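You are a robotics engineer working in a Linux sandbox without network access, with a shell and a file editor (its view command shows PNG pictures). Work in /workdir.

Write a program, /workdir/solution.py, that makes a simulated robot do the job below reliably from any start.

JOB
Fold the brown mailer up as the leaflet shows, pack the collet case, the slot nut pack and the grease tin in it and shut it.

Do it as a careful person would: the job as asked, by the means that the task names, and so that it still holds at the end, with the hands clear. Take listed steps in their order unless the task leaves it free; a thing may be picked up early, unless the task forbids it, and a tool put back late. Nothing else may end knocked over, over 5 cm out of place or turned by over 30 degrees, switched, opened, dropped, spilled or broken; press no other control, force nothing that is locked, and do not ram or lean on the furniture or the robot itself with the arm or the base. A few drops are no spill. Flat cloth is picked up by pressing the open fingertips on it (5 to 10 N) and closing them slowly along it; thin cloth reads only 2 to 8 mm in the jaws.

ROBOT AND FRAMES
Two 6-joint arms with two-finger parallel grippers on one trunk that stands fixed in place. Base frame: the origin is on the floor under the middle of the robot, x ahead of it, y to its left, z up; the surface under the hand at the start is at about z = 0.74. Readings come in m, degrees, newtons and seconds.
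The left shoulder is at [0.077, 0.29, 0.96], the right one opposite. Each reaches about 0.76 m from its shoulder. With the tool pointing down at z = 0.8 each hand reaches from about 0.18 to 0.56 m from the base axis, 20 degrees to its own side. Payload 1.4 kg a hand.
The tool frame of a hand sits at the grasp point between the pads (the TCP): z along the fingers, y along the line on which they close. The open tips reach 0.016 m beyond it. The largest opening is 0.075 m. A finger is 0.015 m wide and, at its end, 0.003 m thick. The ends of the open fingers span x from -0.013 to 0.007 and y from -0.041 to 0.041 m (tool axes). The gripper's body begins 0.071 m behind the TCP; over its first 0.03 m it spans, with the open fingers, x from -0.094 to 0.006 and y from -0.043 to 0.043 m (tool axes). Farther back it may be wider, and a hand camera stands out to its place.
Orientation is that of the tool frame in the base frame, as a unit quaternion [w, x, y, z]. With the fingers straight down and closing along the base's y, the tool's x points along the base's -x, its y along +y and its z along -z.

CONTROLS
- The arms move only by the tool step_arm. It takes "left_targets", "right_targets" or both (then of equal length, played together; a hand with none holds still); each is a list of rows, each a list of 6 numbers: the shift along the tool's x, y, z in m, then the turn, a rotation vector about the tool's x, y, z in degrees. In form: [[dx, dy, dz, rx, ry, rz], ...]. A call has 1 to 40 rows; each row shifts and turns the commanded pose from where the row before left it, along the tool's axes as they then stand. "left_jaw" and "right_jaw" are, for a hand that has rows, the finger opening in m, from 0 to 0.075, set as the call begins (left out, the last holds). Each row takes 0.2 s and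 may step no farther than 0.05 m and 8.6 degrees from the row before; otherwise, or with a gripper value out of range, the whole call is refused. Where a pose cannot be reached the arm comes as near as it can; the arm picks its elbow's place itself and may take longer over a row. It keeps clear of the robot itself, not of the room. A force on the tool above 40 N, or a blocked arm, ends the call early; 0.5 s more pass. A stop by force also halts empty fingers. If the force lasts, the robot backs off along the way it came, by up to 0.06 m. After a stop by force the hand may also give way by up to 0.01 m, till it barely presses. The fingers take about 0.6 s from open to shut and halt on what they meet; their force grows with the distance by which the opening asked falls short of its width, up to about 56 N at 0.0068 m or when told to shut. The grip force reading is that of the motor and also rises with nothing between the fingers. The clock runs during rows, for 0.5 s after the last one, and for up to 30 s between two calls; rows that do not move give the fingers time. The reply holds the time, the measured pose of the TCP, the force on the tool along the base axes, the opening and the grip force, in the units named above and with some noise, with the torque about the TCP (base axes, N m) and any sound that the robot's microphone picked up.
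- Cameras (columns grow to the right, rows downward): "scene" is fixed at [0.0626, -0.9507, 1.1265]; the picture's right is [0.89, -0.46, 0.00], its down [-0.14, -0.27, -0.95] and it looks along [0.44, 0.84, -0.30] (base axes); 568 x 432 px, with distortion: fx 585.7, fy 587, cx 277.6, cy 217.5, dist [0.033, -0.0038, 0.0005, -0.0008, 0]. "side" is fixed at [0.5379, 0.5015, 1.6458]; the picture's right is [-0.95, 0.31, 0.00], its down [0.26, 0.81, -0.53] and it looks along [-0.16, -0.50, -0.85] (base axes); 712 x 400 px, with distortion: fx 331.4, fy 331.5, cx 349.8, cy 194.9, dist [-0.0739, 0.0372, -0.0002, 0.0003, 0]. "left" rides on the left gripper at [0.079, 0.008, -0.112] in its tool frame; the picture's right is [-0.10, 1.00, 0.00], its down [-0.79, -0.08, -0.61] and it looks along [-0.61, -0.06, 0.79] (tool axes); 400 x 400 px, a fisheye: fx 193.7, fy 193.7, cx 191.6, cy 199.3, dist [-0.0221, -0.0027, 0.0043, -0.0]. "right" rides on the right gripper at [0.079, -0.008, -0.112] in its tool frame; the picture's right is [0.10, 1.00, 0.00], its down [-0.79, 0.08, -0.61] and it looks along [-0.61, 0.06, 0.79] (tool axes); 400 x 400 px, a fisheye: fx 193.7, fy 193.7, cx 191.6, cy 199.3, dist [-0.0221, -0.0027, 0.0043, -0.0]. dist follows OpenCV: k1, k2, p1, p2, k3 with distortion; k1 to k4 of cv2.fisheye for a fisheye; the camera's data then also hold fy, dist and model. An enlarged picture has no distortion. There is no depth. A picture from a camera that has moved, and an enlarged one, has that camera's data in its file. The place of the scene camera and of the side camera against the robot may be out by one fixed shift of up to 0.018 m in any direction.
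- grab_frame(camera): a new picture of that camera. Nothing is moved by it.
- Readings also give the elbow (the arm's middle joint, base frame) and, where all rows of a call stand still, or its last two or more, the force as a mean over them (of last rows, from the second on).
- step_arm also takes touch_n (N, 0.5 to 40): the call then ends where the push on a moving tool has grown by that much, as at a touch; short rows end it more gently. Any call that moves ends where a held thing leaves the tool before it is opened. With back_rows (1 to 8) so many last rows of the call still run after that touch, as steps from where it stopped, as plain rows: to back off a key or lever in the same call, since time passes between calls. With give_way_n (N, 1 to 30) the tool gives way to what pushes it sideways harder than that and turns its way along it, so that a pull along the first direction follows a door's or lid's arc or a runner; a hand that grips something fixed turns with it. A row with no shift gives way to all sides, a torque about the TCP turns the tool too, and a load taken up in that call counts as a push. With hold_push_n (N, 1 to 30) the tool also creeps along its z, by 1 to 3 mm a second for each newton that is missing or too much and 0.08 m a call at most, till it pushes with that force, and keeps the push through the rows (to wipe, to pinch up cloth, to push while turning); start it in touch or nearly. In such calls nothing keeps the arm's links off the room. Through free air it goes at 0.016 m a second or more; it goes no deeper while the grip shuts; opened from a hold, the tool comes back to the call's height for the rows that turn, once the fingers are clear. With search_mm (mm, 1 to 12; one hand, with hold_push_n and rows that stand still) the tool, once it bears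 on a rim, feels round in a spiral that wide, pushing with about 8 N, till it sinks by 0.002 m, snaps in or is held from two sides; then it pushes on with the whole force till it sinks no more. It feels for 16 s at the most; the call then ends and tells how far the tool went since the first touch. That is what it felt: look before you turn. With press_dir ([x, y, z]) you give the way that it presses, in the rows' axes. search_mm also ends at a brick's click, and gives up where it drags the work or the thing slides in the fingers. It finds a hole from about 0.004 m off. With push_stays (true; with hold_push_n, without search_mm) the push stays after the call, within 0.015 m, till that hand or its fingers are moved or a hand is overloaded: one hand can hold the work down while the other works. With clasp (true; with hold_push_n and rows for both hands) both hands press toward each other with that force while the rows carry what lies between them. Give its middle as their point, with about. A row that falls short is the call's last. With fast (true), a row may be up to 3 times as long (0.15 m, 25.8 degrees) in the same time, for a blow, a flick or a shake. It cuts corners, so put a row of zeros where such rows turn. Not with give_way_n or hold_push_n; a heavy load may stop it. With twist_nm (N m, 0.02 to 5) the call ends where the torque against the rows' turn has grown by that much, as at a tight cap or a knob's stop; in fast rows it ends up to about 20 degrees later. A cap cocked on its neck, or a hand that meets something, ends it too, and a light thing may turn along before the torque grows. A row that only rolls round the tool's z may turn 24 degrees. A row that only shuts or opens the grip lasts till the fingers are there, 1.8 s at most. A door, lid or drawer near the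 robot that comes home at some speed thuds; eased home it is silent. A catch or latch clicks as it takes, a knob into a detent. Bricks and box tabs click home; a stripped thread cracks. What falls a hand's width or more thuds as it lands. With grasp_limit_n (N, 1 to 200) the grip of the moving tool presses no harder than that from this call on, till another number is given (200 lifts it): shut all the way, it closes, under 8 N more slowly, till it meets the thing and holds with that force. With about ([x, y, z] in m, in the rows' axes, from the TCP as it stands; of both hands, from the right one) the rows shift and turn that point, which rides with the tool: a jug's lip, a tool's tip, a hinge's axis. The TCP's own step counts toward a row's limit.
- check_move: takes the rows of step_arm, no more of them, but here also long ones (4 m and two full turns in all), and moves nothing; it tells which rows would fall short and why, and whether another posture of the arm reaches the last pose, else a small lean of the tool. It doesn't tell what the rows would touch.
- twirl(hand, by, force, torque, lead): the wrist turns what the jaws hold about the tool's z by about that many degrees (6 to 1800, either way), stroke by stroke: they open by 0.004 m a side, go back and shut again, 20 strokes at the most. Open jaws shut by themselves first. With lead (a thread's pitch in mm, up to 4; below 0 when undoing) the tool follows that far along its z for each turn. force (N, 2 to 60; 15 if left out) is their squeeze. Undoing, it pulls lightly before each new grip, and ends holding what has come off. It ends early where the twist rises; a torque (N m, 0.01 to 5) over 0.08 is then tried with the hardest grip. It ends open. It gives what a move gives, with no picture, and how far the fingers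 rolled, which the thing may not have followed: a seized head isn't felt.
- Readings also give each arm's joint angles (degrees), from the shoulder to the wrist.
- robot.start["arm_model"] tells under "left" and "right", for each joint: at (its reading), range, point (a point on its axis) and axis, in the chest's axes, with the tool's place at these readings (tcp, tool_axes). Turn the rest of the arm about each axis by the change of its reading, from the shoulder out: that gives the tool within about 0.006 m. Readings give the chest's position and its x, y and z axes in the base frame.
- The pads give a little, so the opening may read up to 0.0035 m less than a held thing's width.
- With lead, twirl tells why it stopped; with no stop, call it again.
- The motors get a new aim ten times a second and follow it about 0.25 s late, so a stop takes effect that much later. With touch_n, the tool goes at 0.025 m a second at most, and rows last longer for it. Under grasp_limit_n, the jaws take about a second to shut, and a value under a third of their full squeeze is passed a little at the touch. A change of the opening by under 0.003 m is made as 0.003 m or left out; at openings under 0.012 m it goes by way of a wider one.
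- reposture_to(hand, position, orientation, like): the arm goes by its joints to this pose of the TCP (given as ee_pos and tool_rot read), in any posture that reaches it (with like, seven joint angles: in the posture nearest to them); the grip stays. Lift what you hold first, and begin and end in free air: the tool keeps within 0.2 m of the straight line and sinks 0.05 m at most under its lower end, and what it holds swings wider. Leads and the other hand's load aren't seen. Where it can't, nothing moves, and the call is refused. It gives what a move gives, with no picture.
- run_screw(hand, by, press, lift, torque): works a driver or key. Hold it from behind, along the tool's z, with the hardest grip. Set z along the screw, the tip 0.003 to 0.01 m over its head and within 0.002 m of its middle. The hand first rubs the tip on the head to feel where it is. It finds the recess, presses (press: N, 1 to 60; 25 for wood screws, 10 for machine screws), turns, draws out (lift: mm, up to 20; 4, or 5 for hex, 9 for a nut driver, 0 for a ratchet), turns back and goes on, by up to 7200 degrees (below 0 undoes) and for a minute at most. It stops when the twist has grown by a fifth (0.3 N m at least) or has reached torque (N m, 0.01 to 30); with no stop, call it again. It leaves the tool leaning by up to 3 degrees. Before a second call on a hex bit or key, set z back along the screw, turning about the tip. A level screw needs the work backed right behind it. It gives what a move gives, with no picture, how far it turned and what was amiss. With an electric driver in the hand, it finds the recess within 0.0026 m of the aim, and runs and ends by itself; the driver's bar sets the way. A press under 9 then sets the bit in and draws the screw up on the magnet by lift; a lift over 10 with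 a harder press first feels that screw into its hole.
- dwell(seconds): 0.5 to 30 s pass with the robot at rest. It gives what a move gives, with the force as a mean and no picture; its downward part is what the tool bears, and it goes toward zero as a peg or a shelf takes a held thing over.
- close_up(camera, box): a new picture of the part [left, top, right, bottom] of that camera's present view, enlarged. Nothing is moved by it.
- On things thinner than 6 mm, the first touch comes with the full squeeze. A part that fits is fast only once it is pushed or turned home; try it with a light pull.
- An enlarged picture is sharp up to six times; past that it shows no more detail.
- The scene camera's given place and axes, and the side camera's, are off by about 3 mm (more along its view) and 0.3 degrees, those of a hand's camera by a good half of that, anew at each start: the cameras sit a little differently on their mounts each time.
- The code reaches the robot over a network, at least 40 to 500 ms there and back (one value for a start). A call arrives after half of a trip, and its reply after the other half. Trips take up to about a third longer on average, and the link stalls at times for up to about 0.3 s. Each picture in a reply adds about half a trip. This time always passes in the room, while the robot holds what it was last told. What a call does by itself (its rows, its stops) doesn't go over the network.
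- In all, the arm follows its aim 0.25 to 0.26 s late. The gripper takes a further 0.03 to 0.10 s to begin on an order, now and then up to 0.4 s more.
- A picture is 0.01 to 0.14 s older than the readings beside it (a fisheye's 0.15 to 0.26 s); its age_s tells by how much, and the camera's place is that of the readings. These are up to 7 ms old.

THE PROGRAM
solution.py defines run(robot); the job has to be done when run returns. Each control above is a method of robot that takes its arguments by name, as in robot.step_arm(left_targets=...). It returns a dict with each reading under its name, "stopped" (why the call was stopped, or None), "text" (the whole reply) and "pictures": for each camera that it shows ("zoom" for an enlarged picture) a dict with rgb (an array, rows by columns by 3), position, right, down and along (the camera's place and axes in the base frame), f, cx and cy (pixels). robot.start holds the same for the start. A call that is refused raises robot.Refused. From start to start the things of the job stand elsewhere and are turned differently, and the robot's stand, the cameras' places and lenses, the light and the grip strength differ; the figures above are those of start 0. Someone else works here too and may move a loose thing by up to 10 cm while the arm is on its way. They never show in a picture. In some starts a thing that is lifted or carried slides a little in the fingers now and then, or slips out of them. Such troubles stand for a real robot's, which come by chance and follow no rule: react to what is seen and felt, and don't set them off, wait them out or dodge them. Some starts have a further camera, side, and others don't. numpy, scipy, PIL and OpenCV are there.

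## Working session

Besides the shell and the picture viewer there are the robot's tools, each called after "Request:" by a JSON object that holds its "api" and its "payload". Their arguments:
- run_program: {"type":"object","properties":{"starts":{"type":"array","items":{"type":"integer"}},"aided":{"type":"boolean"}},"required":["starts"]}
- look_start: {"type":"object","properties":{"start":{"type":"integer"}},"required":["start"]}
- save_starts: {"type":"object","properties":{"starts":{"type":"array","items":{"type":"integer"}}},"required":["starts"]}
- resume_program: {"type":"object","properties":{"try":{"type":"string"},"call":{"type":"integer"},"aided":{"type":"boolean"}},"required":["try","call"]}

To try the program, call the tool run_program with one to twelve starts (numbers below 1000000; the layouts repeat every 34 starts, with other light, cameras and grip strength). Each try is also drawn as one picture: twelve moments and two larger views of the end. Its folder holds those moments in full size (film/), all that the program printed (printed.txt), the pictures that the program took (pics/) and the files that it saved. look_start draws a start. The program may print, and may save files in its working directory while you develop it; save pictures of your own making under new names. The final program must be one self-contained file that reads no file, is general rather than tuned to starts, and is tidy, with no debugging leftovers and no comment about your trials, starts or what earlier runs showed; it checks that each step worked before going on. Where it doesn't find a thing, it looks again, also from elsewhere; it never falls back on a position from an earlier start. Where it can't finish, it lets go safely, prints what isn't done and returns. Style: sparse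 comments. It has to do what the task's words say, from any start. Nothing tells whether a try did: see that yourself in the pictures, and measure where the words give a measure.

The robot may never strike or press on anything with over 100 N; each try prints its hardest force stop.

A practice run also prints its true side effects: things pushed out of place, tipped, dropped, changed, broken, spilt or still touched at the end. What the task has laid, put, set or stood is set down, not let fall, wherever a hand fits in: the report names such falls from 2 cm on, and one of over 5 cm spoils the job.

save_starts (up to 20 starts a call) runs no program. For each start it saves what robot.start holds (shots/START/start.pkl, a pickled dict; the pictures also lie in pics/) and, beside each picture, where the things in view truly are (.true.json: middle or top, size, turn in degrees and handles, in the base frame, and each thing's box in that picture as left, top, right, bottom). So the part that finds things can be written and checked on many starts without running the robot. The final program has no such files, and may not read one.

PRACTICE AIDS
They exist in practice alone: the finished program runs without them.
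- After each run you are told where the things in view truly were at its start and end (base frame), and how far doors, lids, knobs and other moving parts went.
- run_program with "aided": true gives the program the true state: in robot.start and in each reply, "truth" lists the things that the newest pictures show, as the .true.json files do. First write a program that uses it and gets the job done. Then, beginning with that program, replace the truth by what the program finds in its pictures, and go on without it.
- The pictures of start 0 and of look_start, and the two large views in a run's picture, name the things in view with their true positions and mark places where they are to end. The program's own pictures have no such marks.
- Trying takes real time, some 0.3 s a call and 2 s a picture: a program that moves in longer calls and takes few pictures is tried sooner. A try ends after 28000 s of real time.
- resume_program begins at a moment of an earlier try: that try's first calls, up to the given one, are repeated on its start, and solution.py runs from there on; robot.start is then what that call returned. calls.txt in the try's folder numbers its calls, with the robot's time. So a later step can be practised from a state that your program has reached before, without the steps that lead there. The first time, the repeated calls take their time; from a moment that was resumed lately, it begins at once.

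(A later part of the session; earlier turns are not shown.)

Request:
{"api": "run_program", "payload": {"starts": [9], "aided": true}}

```text
start 9: the program ran to its end; ended at 28 s after 97 calls; force stops 0; side effects: none; picture: runs/152_start9/film.png
truly, at the start (base frame, m): brown mailer middle [0.358, 0.008, 0.741], turned -91.0 degrees; collet case middle [0.331, -0.247, 0.75], turned 106.0 degrees; brown mailer inside top [0.362, 0.008, 0.743], turned -91.0 degrees; slot nut pack middle [0.457, -0.354, 0.751], turned -76.0 degrees; grease tin middle [0.347, 0.286, 0.749], turned -118.0 degrees; brown mailer right inner wall middle [0.354, -0.171, 0.741], turned to 0.0 degrees (shut 90.0, open 0.0); brown mailer right wall top middle [0.354, -0.142, 0.741], turned to 0.0 degrees (shut 90.0, open 0.0); brown mailer left front ear middle [0.281, 0.123, 0.741], turned to -0.0 degrees (shut 90.0, open 0.0); brown mailer left outer wall middle [0.361, 0.128, 0.741], turned to -0.0 degrees (shut 90.0, open 0.0); brown mailer left wall top middle [0.361, 0.158, 0.741], turned to 0.0 degrees (shut 90.0, open 0.0); brown mailer right outer wall middle [0.355, -0.112, 0.741], turned to -0.0 degrees (shut 90.0, open 0.0); brown mailer left inner wall middle [0.362, 0.187, 0.741], turned to 0.0 degrees (shut 90.0, open 0.0); brown mailer front wall middle [0.278, 0.01, 0.741], turned to 0.0 degrees (shut 90.0, open 0.0); brown mailer right front ear middle [0.276, -0.104, 0.741], turned to -0.0 degrees (shut 90.0, open 0.0); brown mailer right back ear middle [0.434, -0.107, 0.741], turned to 0.0 degrees (shut 90.0, open 0.0); brown mailer left back ear middle [0.44, 0.12, 0.741], turned to 0.0 degrees (shut 90.0, open 0.0)
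truly, at the end (base frame, m): brown mailer middle [0.358, 0.008, 0.741], turned -91.0 degrees; collet case middle [0.331, -0.247, 0.75], turned 106.0 degrees; brown mailer inside top [0.362, 0.008, 0.743], turned -91.0 degrees; slot nut pack middle [0.457, -0.354, 0.751], turned -76.0 degrees; grease tin middle [0.347, 0.286, 0.749], turned -118.0 degrees; brown mailer left inner wall middle [0.362, 0.187, 0.741], turned to 0.0 degrees (shut 90.0, open 0.0); brown mailer right inner wall middle [0.354, -0.171, 0.741], turned to 0.0 degrees (shut 90.0, open 0.0); brown mailer left wall top middle [0.361, 0.158, 0.741], turned to 0.0 degrees (shut 90.0, open 0.0); brown mailer right wall top middle [0.354, -0.142, 0.741], turned to 0.0 degrees (shut 90.0, open 0.0); brown mailer left front ear middle [0.281, 0.123, 0.741], turned to -0.0 degrees (shut 90.0, open 0.0); brown mailer left outer wall middle [0.361, 0.128, 0.741], turned to -0.0 degrees (shut 90.0, open 0.0); brown mailer right outer wall middle [0.355, -0.112, 0.741], turned to -0.0 degrees (shut 90.0, open 0.0); brown mailer right front ear middle [0.276, -0.104, 0.741], turned to -0.0 degrees (shut 90.0, open 0.0); brown mailer left back ear middle [0.44, 0.12, 0.741], turned to 0.0 degrees (shut 90.0, open 0.0); brown mailer right back ear middle [0.434, -0.107, 0.741], turned to 0.0 degrees (shut 90.0, open 0.0); leaflet middle [0.633, -0.409, 0.873], turned -88.0 degrees
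truly, parts that move: brown mailer right inner wall turns from 90 (shut) to 0 (open) degrees: 0 at the start, 0 to 0 on the way, 0 at the end; brown mailer right wall top turns from 90 (shut) to 0 (open) degrees: 0 at the start, 0 to 0 on the way, 0 at the end; brown mailer left front ear turns from 90 (shut) to 0 (open) degrees: -0 at the start, -0 to -0 on the way, -0 at the end; brown mailer left outer wall turns from 90 (shut) to 0 (open) degrees: -0 at the start, -0 to -0 on the way, -0 at the end; brown mailer left wall top turns from 90 (shut) to 0 (open) degrees: 0 at the start, 0 to 0 on the way, 0 at the end; brown mailer right outer wall turns from 90 (shut) to 0 (open) degrees: -0 at the start, -0 to -0 on the way, -0 at the end; brown mailer left inner wall turns from 90 (shut) to 0 (open) degrees: 0 at the start, 0 to 0 on the way, 0 at the end; brown mailer front wall turns from 90 (shut) to 0 (open) degrees: 0 at the start, 0 to 0 on the way, 0 at the end
left hand would fall short: row 13, 14, 15, 16, 17, 18, 19, 20, 21 (row 13: the arm would meet the robot's body; short by 0.004 m and 0.0 degrees; no clear posture reaches the last pose from here; it does with the tool turned by [-13.0, -1.0, -7.0] degrees about the base axes)
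left tilt -24 dip 38 356b 360b 368b 372b 372b 372b 372b 368b
left tilt -24 dip 34 356b 360b 364b 364b 364b 352b 348b 348b
left tilt -24 dip 30 352b 352b 340b 344b 344b 344b 340b 340b
left tilt -8 dip 38 352b 360b 360b 364b 368b 368b 360b 360b
left tilt -8 dip 34 348b 352b 340b 344b 348b 348b 352b 352b
left tilt -8 dip 30 328b 332b 332b 336b 340b 340b 340b 340b
left tilt 0 dip 38 352b 356b 356b 360b 348b 352b 356b 360b
left tilt 0 dip 34 344b 336b 336b 340b 340b 344b 348b 348b
left tilt 0 dip 30 324b 328b 328b 332b 332b 336b 340b 340b
left tilt 11 dip 38 344b 352b 352b 340b 344b 344b 348b 352b
left tilt 11 dip 34 340b 328b 332b 332b 336b 336b 340b 344b
left tilt 11 dip 30 0j 0j 324b 324b 328b 328b 332b 336b
```

```bash
cd /workdir && awk '/== saved p/{f=1} f' runs/151_start269/log.txt | cut -c1-190 | grep -v " shown " | head -48
```

```text
== saved p at call 522 t=1161
  [530] text: right hand short: row 4 (row 4: the arm would meet the other arm; short by 0.008 m and 2.0 degrees)
squaring the box up: a pose is out of reach
[543] seen [364.7  40.2 -86.9] err [-9.3  2.2  0.6] topL=81/77 topR=84/78 innerR=95/100
  [551] text: right hand short: row 3 (row 3: the arm would meet the other arm; short by 0.008 m and 2.0 degrees)
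squaring the box up: a pose is out of reach
[565] seen [363.9  40.2 -86.3] err [-9.1  2.2  0.6] topL=81/77 topR=84/78 innerR=95/100
[568] pinched at [-107   50  127] F [ 1  1 -2] w2.0 | 375,38 y-86.9 t0 wingL=13 wingR=3
[568] pinched at [-108   55  126] F [ 1  1 -1] w2.0 | 375,38 y-86.9 t0 
[569] over at [-81  24 125] F [ 1 -1  0] w2.0 | 377,38 y-87.5 t0 lid=4 wingL=91 wingR=90
[570] tipped at [-81 -12  95] F [ 1  1 -2] w2.0 | 378,39 y-87.6 t0 back=91 lid=38
  [574] text: left hand short: row 4 (row 4: the arm would meet the robot's body; short by 0.012 m and 4.0 degrees)
shutting the lid: a pose is out of reach
[587] seen [373.3  67.8 -88.2] err [-10.7   0.8   0.5] topL=81/76 topR=84/78
squaring the box up: the left hand is not where it was sent
[600] seen [356.   87.6 -79.4] err [-11.    0.6   0.4] outerL=90/84 topL=94/75 innerL=86/101 beR=90/86 topR=85/78
squaring the box up: the left hand is not where it was sent
[613] seen [338.1 115.3 -74.3] err [-11.9   2.3   0.5] wingL=48/52 topL=95/74 innerL=84/101 beR=90/83 topR=86/78
[621] pinched at [-97  12 114] F [0 0 0] w2.0 | 350,115 y-74.5 t0 lid=20 wingL=51 topL=95 innerL=84 wingR=52 topR=86 innerR=94
[621] pinched at [-97   8 115] F [ 0 -1  0] w2.0 | 350,115 y-74.5 t0 
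[622] over at [-83  21 123] F [2 0 0] w2.0 | 347,112 y-72.7 t0 back=89 lid=4 tuck=1 wingL=88 wingR=93
  [623] text: left hand short: row 7 (row 7: the arm would meet the robot's body; short by 0.006 m and 3.0 degrees)
shutting the lid: a pose is out of reach
[635] seen [357.  153.1 -90.5] err [-12.    2.1   0.7] topL=95/73 innerL=84/101 beR=90/82 topR=85/78
squaring the box up: the left hand is not where it was sent
[648] seen [337.6 171.8 -75.6] err [-11.4   2.8   0.5] beL=90/86 topL=95/72 innerL=84/102 topR=85/78
squaring the box up: the left hand is not where it was sent
[661] seen [325.8 197.2 -70.9] err [-12.2   1.2  -0.3] lid=14/18 feL=90/85 beL=90/85 wingL=48/54 topL=95/70 innerL=84/102 topR=85/78
  [662] text: left hand short: row 19 (row 19: the arm would meet the robot's body; short by 0.009 m and 2.0 degrees)
shutting the lid: a pose is out of reach
[671] seen [324.8 197.4 -70.8] err [-13.2   1.4  -0.2] feL=90/84 beL=90/84 topL=95/69 innerL=84/102 topR=85/78
squaring the box up: the left hand is not where it was sent
[683] seen [316.5 219.6 -61.3] err [-12.5   1.6   0.7] feL=90/84 beL=90/84 wingL=44/48 topL=95/68 innerL=84/103 topR=85/78
squaring the box up: the left hand is not where it was sent
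[696] seen [299.2 233.  -42.1] err [-13.8   1.    0.5] beL=90/84 wingL=43/48 topL=95/67 innerL=84/103 beR=90/83 topR=88/78
  [697] text: left hand short: row 19 (row 19: the arm would meet the robot's body; short by 0.014 m and 6.0 degrees)
too many stops
```

```bash
cd /workdir && ls src dev && wc -l src/*.py && ls runs | tail -3 && cat src/c_robot.py
```

```text
dev:
aid.py
b.sh
cam.py
dry.py
e1.py
e2.py
e3.py
e4.py
ed.py
geo.py
lib0.py
lock.py
lock2.py
lock3.py
mk.sh
model.py
mont.py
near.py
off.py
p.sh
q.sh
strip.py
sum.py
v.py
v2.py
x1.py
x2.py
x3.py
x4.py
x5.py
x6.py
x7.py
x8.py
x9.py

src:
a_geom.py
b_model.py
c_robot.py
d_vision.py
e_job.py
f_move.py
g_fold.py
h_pack.py
i_close.py
j_main.py
  153 src/a_geom.py
   49 src/b_model.py
  227 src/c_robot.py
  335 src/d_vision.py
  207 src/e_job.py
  336 src/f_move.py
  433 src/g_fold.py
   63 src/h_pack.py
  135 src/i_close.py
   18 src/j_main.py
 1956 total
151_start266
151_start269
152_start9


# ---------------------------------------------------------------- the arms
BACKLASH = A([.16, .04, 0, .03, .08, .03])
SAG = A([0, .04, .085, .34, .3, 0]) * 9.8e-3
BENCH = A([380, 0, 0.])
TIP = A([0, 0, 16.])
CAMERA = A([81, 8, -122])
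NO_FORCE = np.zeros(3)


def true_pose(side, q, way, fix):
    """Where the tool is at joint readings q; fix holds the offsets of the joints and of the base."""
    p, R, points, axes = forward(side, q)
    weight = np.zeros(6)
    for centre, kg, last in (((points[1] + points[2]) / 2, 1.5, 2), ((points[2] + points[3]) / 2, 1., 3),
                             (points[4], .8, 4), (p - R @ [30, 0, 90], .6, 6)):
        lever = centre - points[:last]
        weight[:last] += kg * (axes[:last, 1] * lever[:, 0] - axes[:last, 0] * lever[:, 1])
    p, R = forward(side, q + fix[:6] + SAG * weight - BACKLASH * way)[:2]
    tilt = rot(fix[9:12])
    return BENCH + tilt @ (p - BENCH) + fix[6:9], tilt @ R


class Arm:
    """One arm: its calibration, its joint friction and the pose last commanded."""

    def __init__(self, name, side, reading):
        self.name, self.side = name, side
        self.fix = np.zeros(18)
        self.lag = {1: A([.22, .55, .55, .3, .55, .43]), -1: A([.22, 1.05, .3, .65, .38, .5])}
        self.way = np.zeros(6)
        self.read(reading)
        (p, R), picture = self.shown, reading['pictures'][name]
        self.mount = R.T @ (A(picture['position']) * 1000 - TABLE - p), R.T @ np.c_[picture['right'], picture['down'], picture['along']]
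        self.jaw, self.adrift, self.gentle, self.balance = self.width, False, False, None
        self.reset()

    def read(self, reading):
        w, x, y, z = reading[self.name + '_tool_rot']
        self.shown = A(reading[self.name + '_ee_pos']) * 1000 - TABLE, Rotation.from_quat([x, y, z, w]).as_matrix()
        self.q = inverse(self.side, *self.shown)
        self.width, self.squeeze = reading[self.name + '_width'] * 1000, reading[self.name + '_gripper_force']
        self.force = A(reading.get(self.name + '_mean force', reading[self.name + '_wrist_force']))

    def reset(self):
        self.sent, self.goal, self.trim = self.shown, self.q, np.zeros(6)
        self.push = NO_FORCE

    def pose(self, q=None):
        return true_pose(self.side, self.q if q is None else q, self.way, self.fix)

    def point(self, at=TIP):
        p, R = self.pose()
        return p + R @ at

    def solve(self, p, R):
        """Joint readings at which the tool truly has this pose."""
        pa, Ra = p, R
        for _ in range(3):
            q = inverse(self.side, pa, Ra)
            pt, Rt = self.pose(q)
            pa, Ra = pa + p - pt, R @ Rt.T @ Ra
        return inverse(self.side, pa, Ra)

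    def row(self, q, at=TIP, push=NO_FORCE):
        """Command that brings the joints to q against their friction, while the tool point pushes."""
        step = q - self.goal
        turned = (abs(step) > .06) & (np.sign(step) != self.way)
        self.way = np.where(turned, np.sign(step), self.way)
        self.trim = np.where(turned, 0, self.trim)
        self.goal, self.push = q, push
        p, R, points, axes = forward(self.side, q)
        load = np.cross(axes, p + R @ at - points) @ push / STIFFNESS
        lead = np.where(self.way > 0, self.lag[1], self.lag[-1]) * self.way
        p, R = forward(self.side, np.clip(q + load + lead + self.trim, LOW - 1, HIGH + 1))[:2]
        # The robot refuses to send its camera within 37 mm of the mounting plate; a small deficit is made up ahead.
        x, _, z = p + R @ (CAMERA * (1, self.side, 1))
        off = max(abs(z - 130) - 35, 0)
        return p + (np.clip(150 + np.sqrt(37 ** 2 - off ** 2) - x, 0, 12) if off < 37 else 0, 0, 0), R

    def learn_lag(self):
        """After a move through free air, see how far each joint trails its command."""
        behind = (inverse(self.side, *self.sent) - self.q) * self.way
        for way, lag in self.lag.items():
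            lag += np.where(self.way == way, np.clip(behind - lag, -.6, .6) * .25, 0)


class Pose:
    """The tool point `at` (tool axes) at `place` with orientation R, pushing with `push` newtons."""

    def __init__(self, place, R, at=TIP, push=NO_FORCE):
        self.place, self.R, self.at, self.push = A(place, float), R, A(at, float), A(push, float)

    def tool(self):
        return self.place - self.R @ self.at, self.R


class Rig:
    """Both arms, moved along true world poses."""

    def __init__(self, robot):
        self.robot = robot
        self.left, self.right = Arm('left', LEFT, robot.start), Arm('right', RIGHT, robot.start)
        self.arms = self.left, self.right
        self.reading = robot.start
        self.clicks = 0

    def call(self, control, **arguments):
        try:
            reply = getattr(self.robot, control)(**arguments)
        except self.robot.Refused as refusal:
            raise Trouble(f'{control} was refused: {refusal}') from None
        if 'left_ee_pos' in reply:
            self.reading = reply
            self.clicks += sum(line.count('click') for line in reply['text'].split('\n') if 'heard' in line)
            for arm in self.arms:
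                arm.read(reply)
        return reply

    def send(self, poses, jaws=None, squeeze=None):
        """Play lists of commanded poses, one list for each arm; `squeeze` limits the grip until the jaws are next set."""
        poses, options = {arm: list(seq) for arm, seq in poses.items()}, {}
        count = max(map(len, poses.values()))
        rows, path = {arm: [] for arm in poses}, {arm: [arm.sent] for arm in poses}
        for i in range(count):
            steps = {arm: (path[arm][-1], seq[min(i, len(seq) - 1)]) for arm, seq in poses.items()}
            n = max(1 + int(max(np.linalg.norm(p - p0) / 48, np.linalg.norm(rotvec(R0.T @ R)) / 8.3))
                    for (p0, R0), (p, R) in steps.values())
            for arm, ((p0, R0), (p, R)) in steps.items():
                turn = rotvec(R0.T @ R) / n
                for k in range(1, n + 1):
                    rows[arm].append(np.r_[path[arm][-1][1].T @ (p - p0) / n / 1000, turn].tolist())
                    path[arm].append((p0 + (p - p0) * k / n, R0 @ rot(turn * k)))
        for arm, jaw in (jaws or {}).items():
            arm.jaw = float(np.clip(jaw, 0, 75))
            options[arm.name + '_jaw'] = arm.jaw / 1000
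            if arm.gentle or squeeze:
                options['grasp_limit_n'], arm.gentle = squeeze or 200, bool(squeeze)
        for first in range(0, max(map(len, rows.values())), 40):
            targets = {arm.name + '_targets': seq[first:first + 40] for arm, seq in rows.items()}
            reply = self.call('step_arm', **targets, **options)
            short = re.search(r'out of reach.*?row (\d+)', reply['text'])
            if reply['stopped'] or short:
                for arm in self.arms if reply['stopped'] else poses:
                    arm.reset()
                    arm.adrift = True
                    if not reply['stopped']:
                        arm.sent = path[arm][first + int(short[1]) - 1]
                raise Trouble(reply['stopped'] or 'a pose is out of reach')
        for arm in poses:
            arm.sent = path[arm][-1]
        for arm in poses:
            if np.linalg.norm(arm.pose(arm.goal)[0] - arm.pose()[0]) > 25 + 6 * np.linalg.norm(arm.push):
                arm.adrift = True
                if np.linalg.norm(arm.force) < 3:
                    arm.reset()
                raise Trouble(f'the {arm.name} hand is not where it was sent')

    def lines(self, paths, speed=100, jaws=None, rest=1, squeeze=None):
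        """Straight lines through each arm's waypoints, in step, at `speed` mm a second."""
        rows = {arm: [] for arm in paths}
        last = {arm: (*arm.pose(arm.goal), arm.push) for arm in paths}
        for goals in zip(*paths.values()):
            legs, n = {}, 1
            for arm, goal in zip(paths, goals):
                p0, R0, push0 = last[arm]
                start, turn = p0 + R0 @ goal.at, rotvec(R0.T @ goal.R)
                legs[arm], last[arm] = (goal, start, R0, turn, push0), (*goal.tool(), goal.push)
                n = max(n, 1 + int(max(np.linalg.norm(goal.place - start) / (speed * .2),
                                       np.linalg.norm(turn) / min(6, 2 + speed / 25),
                                       np.linalg.norm(goal.push - push0) / (.8 + .25 * np.linalg.norm(push0)))))
            for arm, (goal, start, R0, turn, push0) in legs.items():
                for s in np.arange(1, n + 1) / n:
                    R = R0 @ rot(turn * s)
                    q = arm.solve(start + (goal.place - start) * s - R @ goal.at, R)
                    if leeway(q) < -11:
                        raise Trouble(f'the {arm.name} arm cannot reach')
                    rows[arm].append(arm.row(in_range(arm.side, q, goal.at), goal.at, push0 + (goal.push - push0) * s))
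        self.send({arm: seq + seq[-1:] * rest for arm, seq in rows.items()}, jaws, squeeze)

    def move(self, arm, *waypoints, jaw=None, **options):
        self.lines({arm: waypoints}, jaws=None if jaw is None else {arm: jaw}, **options)

    def swing(self, goals, jaws=None, rest=1):
        """Joint-wise move through free air to one pose for each arm."""
        def rows(arm):
            q0, (p, R) = arm.goal, goals[arm].tool()
            q1 = arm.solve(p, R)
            n = 1 + int(max(abs(q1 - q0).max() / 7, np.linalg.norm(p - arm.pose(q0)[0]) / 35))
            way = [arm.row(q0 + (q1 - q0) * s) for s in np.arange(1, n + 1) / n]
            return way + way[-1:] * rest

        self.send({arm: rows(arm) for arm in goals}, jaws)
        for arm in goals:
            if arm.adrift and np.linalg.norm(arm.force) < 15:
                self.resync(arm)
                self.send({arm: rows(arm)})

    def resync(self, arm):
        """After a stop the robot's command is only roughly known: set it outright, in free air."""
        p, R = arm.shown
        x, y, z, w = Rotation.from_matrix(R).as_quat()
        with suppress(Trouble):
            reply = self.call('reposture_to', hand=arm.name, position=((p + TABLE + UP * 8) / 1000).tolist(),
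                              orientation=[w, x, y, z], like=np.insert(arm.q, 2, 0).tolist())
            arm.reset()
            if not reply['stopped']:
                arm.sent, arm.adrift = (p + UP * 8, R), False

    def settle(self, arm, within=1.):
        """Take out what joint friction has left of the error, in free air."""
        for _ in range(3):
            goal = arm.goal
            error = goal - arm.q
            if np.linalg.norm(arm.pose(goal)[0] - arm.pose()[0]) < within or abs(error).max() > 3:
                return
            short = np.sign(error) == arm.way
            arm.trim = arm.trim + np.where(short, error, 0)
            arm.goal = np.where(short | (abs(error) < .12), goal, arm.q)
            self.send({arm: [arm.row(goal)] * 2})

    def grip(self, arm, jaw, rows=4):
        self.send({arm: [arm.sent] * rows}, {arm: jaw})

    def wait(self, seconds):
        self.call('dwell', seconds=seconds)
```

```bash
cd /workdir && cat src/g_fold.py
```

```text
# ---------------------------------------------------------------- folding
# Card springs back, so walls and ears are bent to their stop at 140 degrees and held there for a while.
# Front wall, its ear, skew of the fingers, push, downward push.
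FRONT_ROLL = ((0, 35, 6, 0, 0), (40, 34, 22, 0, 0), (70, 26, 42, 0, 0), (100, 6, 56, 0, 0), (120, 0, 58, 0, 0), (143, -6, 57, 0, 3))
# Back wall, lid, its wing, skew of the fingers, push, downward push.
BACK_ROLL = ((0, 0, 33, 20, 0, 0), (25, 3, 25, 5, 2, 0), (60, 4, 15, -15, 2, 0), (84, 4, 5, -23, 1.5, 0), (84, 4, 5, -23, 1, 3.5))
BACK_OVER = ((100, 4, 0, -27, 1, 4), (115, 2, -3, -27, 0, 4), (128, 3, -5, -27, 0, 4), (141, 4, -5, -27, 0, 5))
# Outer wall, wall top, inner wall, tilt and dip of the hand, jaw, push, reach along the inner wall, inward pull.
SIDE_SWEEP = ((8, 0, 0, 54, 9, 0, 0, 33, 0), (25, 5, 5, 54, 12, 0, .5, 33, 0), (45, 10, 6, 48, 22, 0, 1, 33, 0),
              (70, 16, 8, 33, 32, 12, 1, 33, 0), (90, 20, 10, 20, 36, 22, 1.5, 31, 0))
SIDE_CREASE = ((90, 38, 17, 12, 38, 50, 3, 20, 0), (90, 66, 17, 8, 38, 60, 4.5, 17, 1.4), (90, 82, 22, 4, 38, 60, 6, 18, 1.8),
               (90, 80, 20, 4, 38, 60, 3, 18, 1.8), (90, 86, 42, 0, 38, 60, 3.5, 34, 1.5), (90, 88, 58, 0, 36, 56, 3, 42, 1))
SIDE = 'outer', 'top', 'inner'
SPRUNG = 52, 44, 70
ACROSS = aim(Rz(15) @ Ry(22) @ ALONG, A([0, -1, 0]))


def partway(stages, angle):
    """The stage at which the first column has this angle, and the stages that follow it."""
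    return A([np.interp(angle, A(stages)[:, 0], column) for column in A(stages).T]), [stage for stage in stages if stage[0] > angle + 5]


class Folder(Mover):
    def inspect(self, changed=None):
        """Also notice a locked side that has sprung open."""
        super().inspect(changed)
        for arm in list(self.locked):
            state = self.state.copy()
            state[[3 + CREASES.index(name + END[arm.side]) for name in SIDE]] = SPRUNG
            if agreement(self.views, state) > agreement(self.views, self.state):
                print('a side wall has sprung open')
                self.locked.remove(arm)
                self.locate(state)

    def hold(self, arm, u, v, R, force=14, over=45):
        """Press the card to the table with shut fingertips."""
        def pose(height, push=0):
            return self.at(arm, (u, v, height), R, CORNER, -push * UP)

        self.travel({arm: pose(over)}, {arm: 0})
        self.rig.move(arm, pose(14), rest=0)
        self.rig.move(arm, pose(3), pose(3, 3), pose(3, force), speed=25)
        tell(self, f'hold {u} {v} {force}', arm, CORNER)

    def hold_base(self, arm):
        self.hold(arm, -24, 3, lean(188, 44, 183), 11, 85)

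    def leave_base(self, arm):
        self.shift(arm, (0, 0, 40), (-60, 0, 50), (-90, 0, 10), rest=0)

    def prise(self, arm, edge, length, turn, dip, angle, moment=110, press=6, jaw=75, give=12):
        """Lift a flat flap by friction, one pad pushing on its free edge while the other finger just clears the card."""
        edge = A([*edge, 0.])
        crease = edge + ALONG * length

        def lying(gap, height=0, inward=0, down=0):
            return self.at(arm, edge - ALONG * gap + UP * height, R, at, ALONG * inward - UP * down)

        def arc(a, radius=length, press=0., torque=0.):
            out, up = UP * sin(a) - ALONG * cos(a), UP * cos(a) + ALONG * sin(a)
            return self.at(arm, crease + out * radius, R, at, torque * up - press * out)

        def lift(angles):
            self.rig.move(arm, *(arc(a, length, press, moment / length * min(1, a / give)) for a in angles), speed=40)
            along, _, up = self.local(arm, at) - crease
            tell(self, f'prised {np.degrees(np.arctan2(up, -along)):.0f} r{np.hypot(along, up):.0f}/{length}', arm, at)
            return np.degrees(np.arctan2(up, -along)), np.hypot(along, up)

        for clearance in (9.5, 6, 14):
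            R = Rz(turn) @ askew(180, np.degrees(clearance / jaw), -90, dip)
            at = fingertip(R, -ALONG, jaw)
            self.travel({arm: lying(12, 35)}, {arm: jaw})
            self.rig.move(arm, lying(12, 10), rest=0)
            self.rig.move(arm, lying(12), lying(11, 0, 0, 3.5), lying(0, 0, 2, 3.5), lying(0, 0, press + 1, 3), speed=25)
            now, radius = lift((8, 16, 24))
            if radius > length - 13:
                break
            self.rig.move(arm, arc(35, radius), lying(12, 35), speed=50)
        else:
            raise Trouble('the finger slips off the edge')
        now, radius = lift(np.arange(32, angle + 1, 8))
        if now < angle - 3:
            now, radius = lift([min(2 * angle - now, angle + 16)])
        self.rig.move(arm, arc(now - 3), arc(now - 10, length + 16), arc(now - 10, length + 36), speed=40)
        tell(self, 'let go')
        if now > angle + 9:
            raise Trouble('the finger slips off the edge')

    def fork(self, panel, angles, spot, skew, push=0, down=0):
        """The left jaws on both faces of a flap, the fingers turned by `skew` in its plane."""
        pose = self.on_panel(self.left, panel, angles, (*spot, 0), aim((cos(skew), sin(skew), 0), A([0, -1, 0])), TIP, UP * push)
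        pose.push -= UP * down
        return pose

    def wing_fork(self, back, lid, wing, *how):
        return self.fork('wingL', {'back': back, 'lid': lid, 'wingL': wing}, (-102, 160), *how)

    def ear_fork(self, front, ear, skew, *how):
        """The fingers turn about the middle of their pads, 9 mm behind the tips."""
        return self.fork('front earL', {'front': front, 'front earL': ear}, (9 * cos(skew) - 117, 9 * sin(skew) - 80), skew, *how)

    def pinch(self, fork, wall):
        """Slip one finger under a raised flap and shut the other on it."""
        def pose(out, height):
            return Pose(fork.place + self.axes @ (-out, 0, height), fork.R)

        rig, arm = self.rig, self.left
        jaw, height = np.interp(wall, (0, 25), (32, 40)), np.interp(wall, (0, 25), (6.5, 3))
        self.travel({arm: pose(40, 30)}, {arm: jaw})
        rig.move(arm, pose(40, height + .5), speed=40)
        rig.settle(arm)
        rig.move(arm, pose(0, height), speed=40)
        rig.grip(arm, 0)
        tell(self, 'shut', arm)
        self.still_pinched(arm)

    def still_pinched(self, arm):
        if not 1 < arm.width < 5:
            raise Trouble('the card is not between the fingers')

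    def raise_front(self):
        """Take the front wall by its left ear and roll it up."""
        rig, (L, R), front = self.rig, self.arms, max(self.angles['front'], 0)
        start, stages = partway(FRONT_ROLL, front * (front > 6))
        self.hold(R, -30, 15, lean(185, 38, 185), 14)
        if front + self.angles['front earL'] < 20:
            self.prise(L, (-140, -75), 50, 0, 3, 40, 55, 4.5)
        self.pinch(self.ear_fork(*start), front)
        rig.move(L, *(self.ear_fork(*stage) for stage in stages), speed=50)
        tell(self, 'over', L)
        self.still_pinched(L)
        rig.wait(16)
        rig.move(L, self.ear_fork(110, 0, 58, 0, 2), self.ear_fork(86, 0, 58, 0, 2), speed=50)
        tell(self, 'back', L)
        rig.grip(L, 30)
        self.shift(L, (-35, 0, 55))
        self.shift(R, UP * 45, rest=0)
        tell(self, 'out')

    def raise_back(self):
        """Take the lid by its left wing and roll it up, and the back wall with it."""
        rig, (L, R), back = self.rig, self.arms, max(self.angles['back'], 0)
        start, stages = partway(BACK_ROLL, back * (back > 6))
        if back < 10:
            self.hold(R, -45, 162, lean(232, 36, -80), 12)
            if self.angles['wingL'] < 20:
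                self.prise(L, (-125.8, 168), 44, 0, 22, 40)
            self.pinch(self.wing_fork(*BACK_ROLL[0]), 0)
            self.shift(R, UP * 80, rest=0)
        self.hold(R, -50, 0, lean(188, 45, 195), 14, 70)
        if back >= 10:
            self.pinch(self.wing_fork(back, self.angles['lid'], *start[2:4]), back)
        rig.move(L, *(self.wing_fork(*stage) for stage in stages), speed=50)
        tell(self, 'up', L)
        self.still_pinched(L)
        self.shift(R, (0, 0, 30), (-170, -20, 30), rest=0)
        rig.move(L, *(self.wing_fork(*stage) for stage in BACK_OVER), speed=50)
        tell(self, 'over', L)
        self.still_pinched(L)
        rig.wait(14)
        rig.move(L, self.wing_fork(120, 0, -5, -27, 0, 2), self.wing_fork(100, 0, -3, -27, 0, 1), self.wing_fork(88, -2, 0, -27), speed=50)
        rig.grip(L, 30)
        self.shift(L, (-60, -10, 25))
        tell(self, 'out')

    def fold_ear(self, arm, wall):
        """Push an ear round to its stop with the fingertips, so that it comes to rest near square."""
        s, name = (1 if wall == 'back' else -1), wall + ' earL'

        def pose(a, push=0., beyond=0, lift=0):
            late = np.clip((a - 30) / 50, 0, 1)
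            turn, shift = panel_frames({wall: 82 + 8 * late, name: a})[name]
            if s > 0:
                R, at, radius = lean(230 - 10 * late, 50 + 5 * late, 302 + 8 * late), TIP + (1 - late) * A([7, 0, -16]), 49 - 13 * late
            else:
                R, at, radius = lean(185, 45, 190), TIP, 36
            place = turn @ (-90 - radius - beyond, s * (75 - (4 - 2 * s) * late), -2 - 3 * late) + shift + UP * lift
            return self.at(arm, place, R, at, turn @ (push * A([.8 * (1 - late), -.4 * late, 0]) * (s > 0) + push * UP))

        gap = -3 if s > 0 else -20
        self.travel({arm: pose(gap, 0, 30, 60)}, {arm: 0})
        self.rig.move(arm, pose(gap, 0, 30), pose(gap, 0, 8), speed=60)
        self.rig.move(arm, pose(0, .5), pose(30, 1), *(pose(a, 1.5) for a in (60, 90, 115, 142)), speed=45)
        tell(self, 'ear', arm)
        self.rig.wait(8)
        self.rig.move(arm, pose(130), pose(100), pose(70), pose(60, 0, 40, 20), pose(60, 0, 50, 70), speed=60)
        tell(self, 'out')

    def hook(self, arm, u, v):
        """A fingertip behind the lid's wing."""
        R = lean(195, 66, 195)
        return self.at(arm, (u, v, 114), R, fingertip(R, A([0, 1, 0]), 75) * [0, 1, 1])

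    def erect(self):
        """Folding the ears has leant both walls outward: nudge them upright again."""
        (L, R), poke = self.arms, lean(180, 25, 180)

        def stage(u, v, front, height=40):
            return self.hook(L, u, v), self.at(R, (-55, front, height), poke, fingertip(poke, A([0, -1, 0]), 50) * [0, 1, 1])

        behind = np.interp(self.angles['back'], (55, 72), (160, 118))
        self.travel(dict(zip((L, R), stage(-165, behind, -82, 90))), {L: 75, R: 50})
        for stages in ([(-108, behind, -82), (-108, 50, -55)], [(-108, 75, -70), (-108, 100, -82), (-165, 100, -82, 90)]):
            self.rig.lines(dict(zip((L, R), zip(*(stage(*s) for s in stages)))), speed=60)
            tell(self, 'erect')

    def on_side(self, arm, outer, top, inner, R, jaw, push=0., reach=33, lift=0, finger=ALONG):
        """A fingertip on the outer face of a side's inner wall."""
        return self.on_panel(arm, 'innerL', {'outerL': outer, 'topL': top, 'innerL': inner}, (-153.1 - reach, -3, lift - 3),
                             R, fingertip(R, finger, jaw) * [0, 1, 1], UP * push, True)

    def side_angles(self, arm):
        """How far a side's outer wall is raised, and how far its inner wall is bent against that."""
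        outer, top, inner = (self.angles[name + END[arm.side]] for name in SIDE)
        return A([outer, top + inner])

    def lift_side(self, arm):
        """Get one finger under a flat side and crease it up far enough for the shut fingers."""
        def scoop(outer, reach, lift=0, push=0):
            top = max(outer / 10, bent * (outer > 10))
            return self.on_side(arm, outer, top, outer / 10, Rz(24) @ askew(180, 52, -90, 8), 32, push, reach, lift, -ALONG)

        raised, bent = self.side_angles(arm)
        if raised + bent < 14:
            self.prise(arm, (-204.2, 0), 54, 10, 8, 56, 125, 7, 52, 24)
        self.travel({arm: scoop(0, 72, 35)}, {arm: 32})
        self.rig.move(arm, scoop(0, 68, 14), scoop(0, 64, 6.5), speed=25)
        self.rig.settle(arm)
        self.rig.move(arm, scoop(0, 44, 6.5), scoop(3, 37, 1), speed=30)
        tip = scoop(0, 0).at * [1, arm.side, 1]
        tell(self, 'under', arm, tip)
        if self.local(arm, tip)[0] < -199:
            raise Trouble('the finger does not get under the side')
        self.rig.move(arm, scoop(20, 35, 0, 1), scoop(40, 35, 0, 1), scoop(60, 35, 0, 1), scoop(40, 35), scoop(20, 37), scoop(10, 70), speed=55)
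        tell(self, 'scooped')

    def clamp(self, arm, u, z, down=0, v=3, inward=0):
        return self.at(arm, (u, v, z), askew(180, 0, -90, 38), TIP, A([inward, 0, -down]))

    def shim(self, arm, out=0, height=0, push=0, v=-40):
        """Shut fingers laid across the top of a side wall."""
        return self.at(arm, (-85 - out, v, 59.5 + height), ACROSS, TIP - UP * 9, -push * UP)

    def hold_wall(self, arm):
        """Bear on the top of a locked side, which also seats its tabs; returns the holding pose."""
        poses = [self.shim(arm, 0, 0, push, 0) for push in (0, 3, 15)]
        self.travel({arm: self.shim(arm, 15, 35, 0, 0)}, {arm: 0})
        self.rig.move(arm, self.shim(arm, 0, 8, 0, 0), speed=60, rest=0)
        self.rig.move(arm, *poses, speed=25)
        tell(self, 'wall held', arm, TIP - UP * 9)
        return poses[-1]

    def straddle(self, arm):
        """Bear on the card with open fingers, one on either side of a pair of ears; returns the holding pose."""
        poses = [self.clamp(arm, -95, 6, push, 6) for push in (0, 3, 11)]
        self.travel({arm: self.clamp(arm, -95, 75, 0, 6)}, {arm: 44})
        self.rig.move(arm, self.clamp(arm, -95, 16, 0, 6), speed=60, rest=0)
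        self.rig.move(arm, *poses, speed=25)
        tell(self, 'straddle', arm)
        return poses[-1]

    def lock_side(self, arm, clicks, hold):
        """Wring a rolled side: each swing of the gripping hand drags the inner wall farther down, till both tabs click."""
        rig, other = self.rig, self.other(arm)

        def pose(tilt, down=0):
            return self.at(arm, (-89, -2, 28), Ry(tilt) @ askew(180, 0, -90, 38), A([0, 0, 7.]), -down * UP)

        def move(goal, speed=30, **options):
            """A stop also takes the push off the holding hand, which must press again."""
            with suppress(Trouble):
                if not other.push.any():
                    rig.move(other, hold, speed=25)
            with suppress(Trouble):
                rig.move(arm, goal, speed=speed, **options)

        move(self.clamp(arm, -80, 18), jaw=32, rest=2)
        for start in 6 * (-24, -8, -8):
            move(pose(start), rest=2)
            move(pose(start, 5), jaw=0, rest=4)
            tilt = start
            for step in (-16, -8, -3, 2, 7, 11):
                if step >= start and rig.clicks < clicks and 7 < arm.width < 34:
                    tilt = step
                    move(pose(tilt, 14), 15)
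                    tell(self, f'wring {tilt}', arm)
            missed = not 7 < arm.width < 34
            move(pose(tilt, 8), rest=1)
            move(pose(tilt), jaw=max(arm.width + 20, 30), rest=3)
            if rig.clicks >= clicks or missed:
                break
        move(self.clamp(arm, -89, 18), jaw=60, rest=2)
        move(self.clamp(arm, -89, 75), 60)

    def catch_side(self, arm):
        """Take up a rolled side that has sprung open: one finger raises its outer wall, the other bends its inner wall down."""
        def pose(u, z, tilt, jaw):
            R = Ry(-tilt) @ askew(180, 0, -90, 34)
            return self.at(arm, (u, 0, z), R, fingertip(R, -ALONG, jaw) * [0, 1, 1])

        self.travel({arm: pose(-165, 70, 35, 70)}, {arm: 70})
        self.rig.move(arm, pose(-160, 36, 35, 70), pose(-97, 36, 35, 70), speed=60)
        tell(self, 'caught')
        for stage in ((-97, 34, 15, 50), (-97, 22, 0, 44)):
            self.rig.move(arm, pose(*stage), jaw=stage[3], speed=40)
            tell(self, 'caught')

    def sweep_side(self, arm, reached):
        """Sweep a side up with one fingertip and roll its inner wall over the ears."""
        raised, bent = self.side_angles(arm)

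        def pose(outer, top, inner, tilt, dip, jaw, push, reach, inward, lift=0):
            R = Rz(np.interp(outer, (25, 70), (24, 0))) @ Ry(-tilt) @ askew(180, 0, -90, dip)
            pose = self.on_side(arm, outer, max(top, (bent - inner) * (outer > 20)), inner, R, jaw, push, reach, lift)
            pose.push += self.axes @ ALONG * arm.side * inward
            return pose

        def through(stages):
            for stage in stages:
                self.rig.move(arm, pose(*stage), jaw=stage[5], speed=50, rest=0)
            tell(self, f'{stage}', arm, pose(*stage).at * [1, arm.side, 1])

        if raised > 25:
            start, stages = partway(SIDE_SWEEP, raised)
            self.travel({arm: pose(*start[:6], 0, 33, 0, -35)}, {arm: start[5]})
            through([start, *stages])
        else:
            self.lift_side(arm)
            through([(8, 0, 0, 54, 9, 0, 0, 70, 0), *SIDE_SWEEP])
        reached((52, 15), (35, 20), (12, 10))
        for stage in SIDE_CREASE:
            with suppress(Trouble):
                through([stage])

    def roll_side(self, arm, clicks, expected):
        """Roll a side in and lock it while the other hand holds the far end; `expected` follows how far it has got."""
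        other, first, end = self.other(arm), not self.locked, END[arm.side]

        def reached(*angles):
            expected.update(zip((name + end for name in SIDE), angles))

        reached(*((self.angles[name + end], doubt) for name, doubt in zip(SIDE, (10, 12, 2))))
        if first:
            expected.update({'back': (80, 6), 'front': (82, 6)})
            self.square_up(self.stations[1])
            self.keep_upright(75)
        hold = self.straddle(other) if first else self.hold_wall(other)
        if (self.side_angles(arm) > (35, 55)).all():
            self.catch_side(arm)
        else:
            self.sweep_side(arm, reached)
        self.lock_side(arm, clicks, hold)
        reached((70, 20), (60, 20), (80, 25))
        if self.rig.clicks >= clicks:
            self.locked.add(arm)
            reached((90, 2), (81, 0), (99, 0))
            expected.update({'back': (87, 4), 'front': (87, 4), 'front ear' + end: (90, 0), 'back ear' + end: (90, 0)})
        self.shift(other, (0, -9, 75), speed=80)
        tell(self, 'out')

    def carry_box(self, goal):
        """Clasp the box by its outer walls and slide it; gripping a wall would draw its tabs."""
        def hands(*places, **options):
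            self.rig.lines({arm: [self.clamp(arm, *place) for place in places] for arm in self.arms}, **options)

        self.travel({arm: self.clamp(arm, -92, 75) for arm in self.arms}, {arm: 34 for arm in self.arms})
        hands((-92, 14), speed=60)
        hands((-90, 14), jaws={arm: 20 for arm in self.arms}, rest=3)
        hands((-85, 14, 0, 3, 1), (-85, 14, 0, 3, 5), speed=25)
        tell(self, 'clasped', self.left)
        tell(self, 'clasped', self.right)
        self.locate(np.r_[goal, self.state[3:]])
        hands((-85, 14, 0, 3, 5), speed=30, rest=2)
        hands((-85, 14), (-90, 14), (-90, 80), speed=50)
        tell(self, 'carried')

    def square_box(self):
        station = self.stations[2]
        self.attempt('squaring the box up', lambda: self.carry_box(station.goal), None, lambda: station.suits(self.state), 2, needed=False)

    def stand(self, least, *names):
        return all(self.angles[name] > least for name in names)

    def keep_upright(self, least):
        self.attempt('setting the walls upright', self.erect, {'back': (81, 6), 'front': (82, 6)},
                     lambda: self.stand(least, 'back', 'front'), 2, needed=False)

    def fold_front(self):
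        self.attempt('raising the front wall', self.raise_front, {'front': (82, 12), 'front earL': (0, 10)}, lambda: self.stand(70, 'front'), 7)

    def fold_back(self):
        def step():
            self.square_up(self.stations[0])
            self.raise_back()

        self.attempt('raising the back wall', step, {'back': (81, 12), 'lid': (0, 6), 'wingL': (0, 10)}, lambda: self.stand(70, 'back'), 7)

    def fold_ears(self):
        def unfolded(arm):
            return [wall for wall in ('back', 'front') if not self.stand(least - 4 * (wall == 'front'), f'{wall} ear{END[arm.side]}')]

        def step(arm):
            self.square_up(self.stations[1])
            self.hold_base(self.other(arm))
            for wall in unfolded(arm):
                self.fold_ear(arm, wall)
            self.leave_base(self.other(arm))

        for least in (75, 75, 70, 65):
            for arm in self.arms:
                expected = {'back': (74, 6), 'front': (77, 6), **{f'{wall} ear{END[arm.side]}': (82, 10) for wall in unfolded(arm)}}
                self.keep_upright(66)
                self.attempt('folding the ears in', lambda: step(arm), expected, lambda: not unfolded(arm), 1, needed=False)
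            self.keep_upright(79)
            if not any(map(unfolded, self.arms)):
                return
        raise Trouble('the ears do not stay folded in')

    def fold_sides(self):
        for _ in range(4):
            for arm in (self.right, self.left):
                clicks, expected = self.rig.clicks + 2, {}
                self.attempt('rolling a side wall in', lambda: self.roll_side(arm, clicks, expected), expected,
                             lambda: arm in self.locked or self.rig.clicks >= clicks, 7)
                if arm not in self.locked:
                    break
            if len(self.locked) == 2:
                self.square_box()
            if len(self.locked) == 2:
                return
        raise Trouble('the side walls do not stay locked')
```

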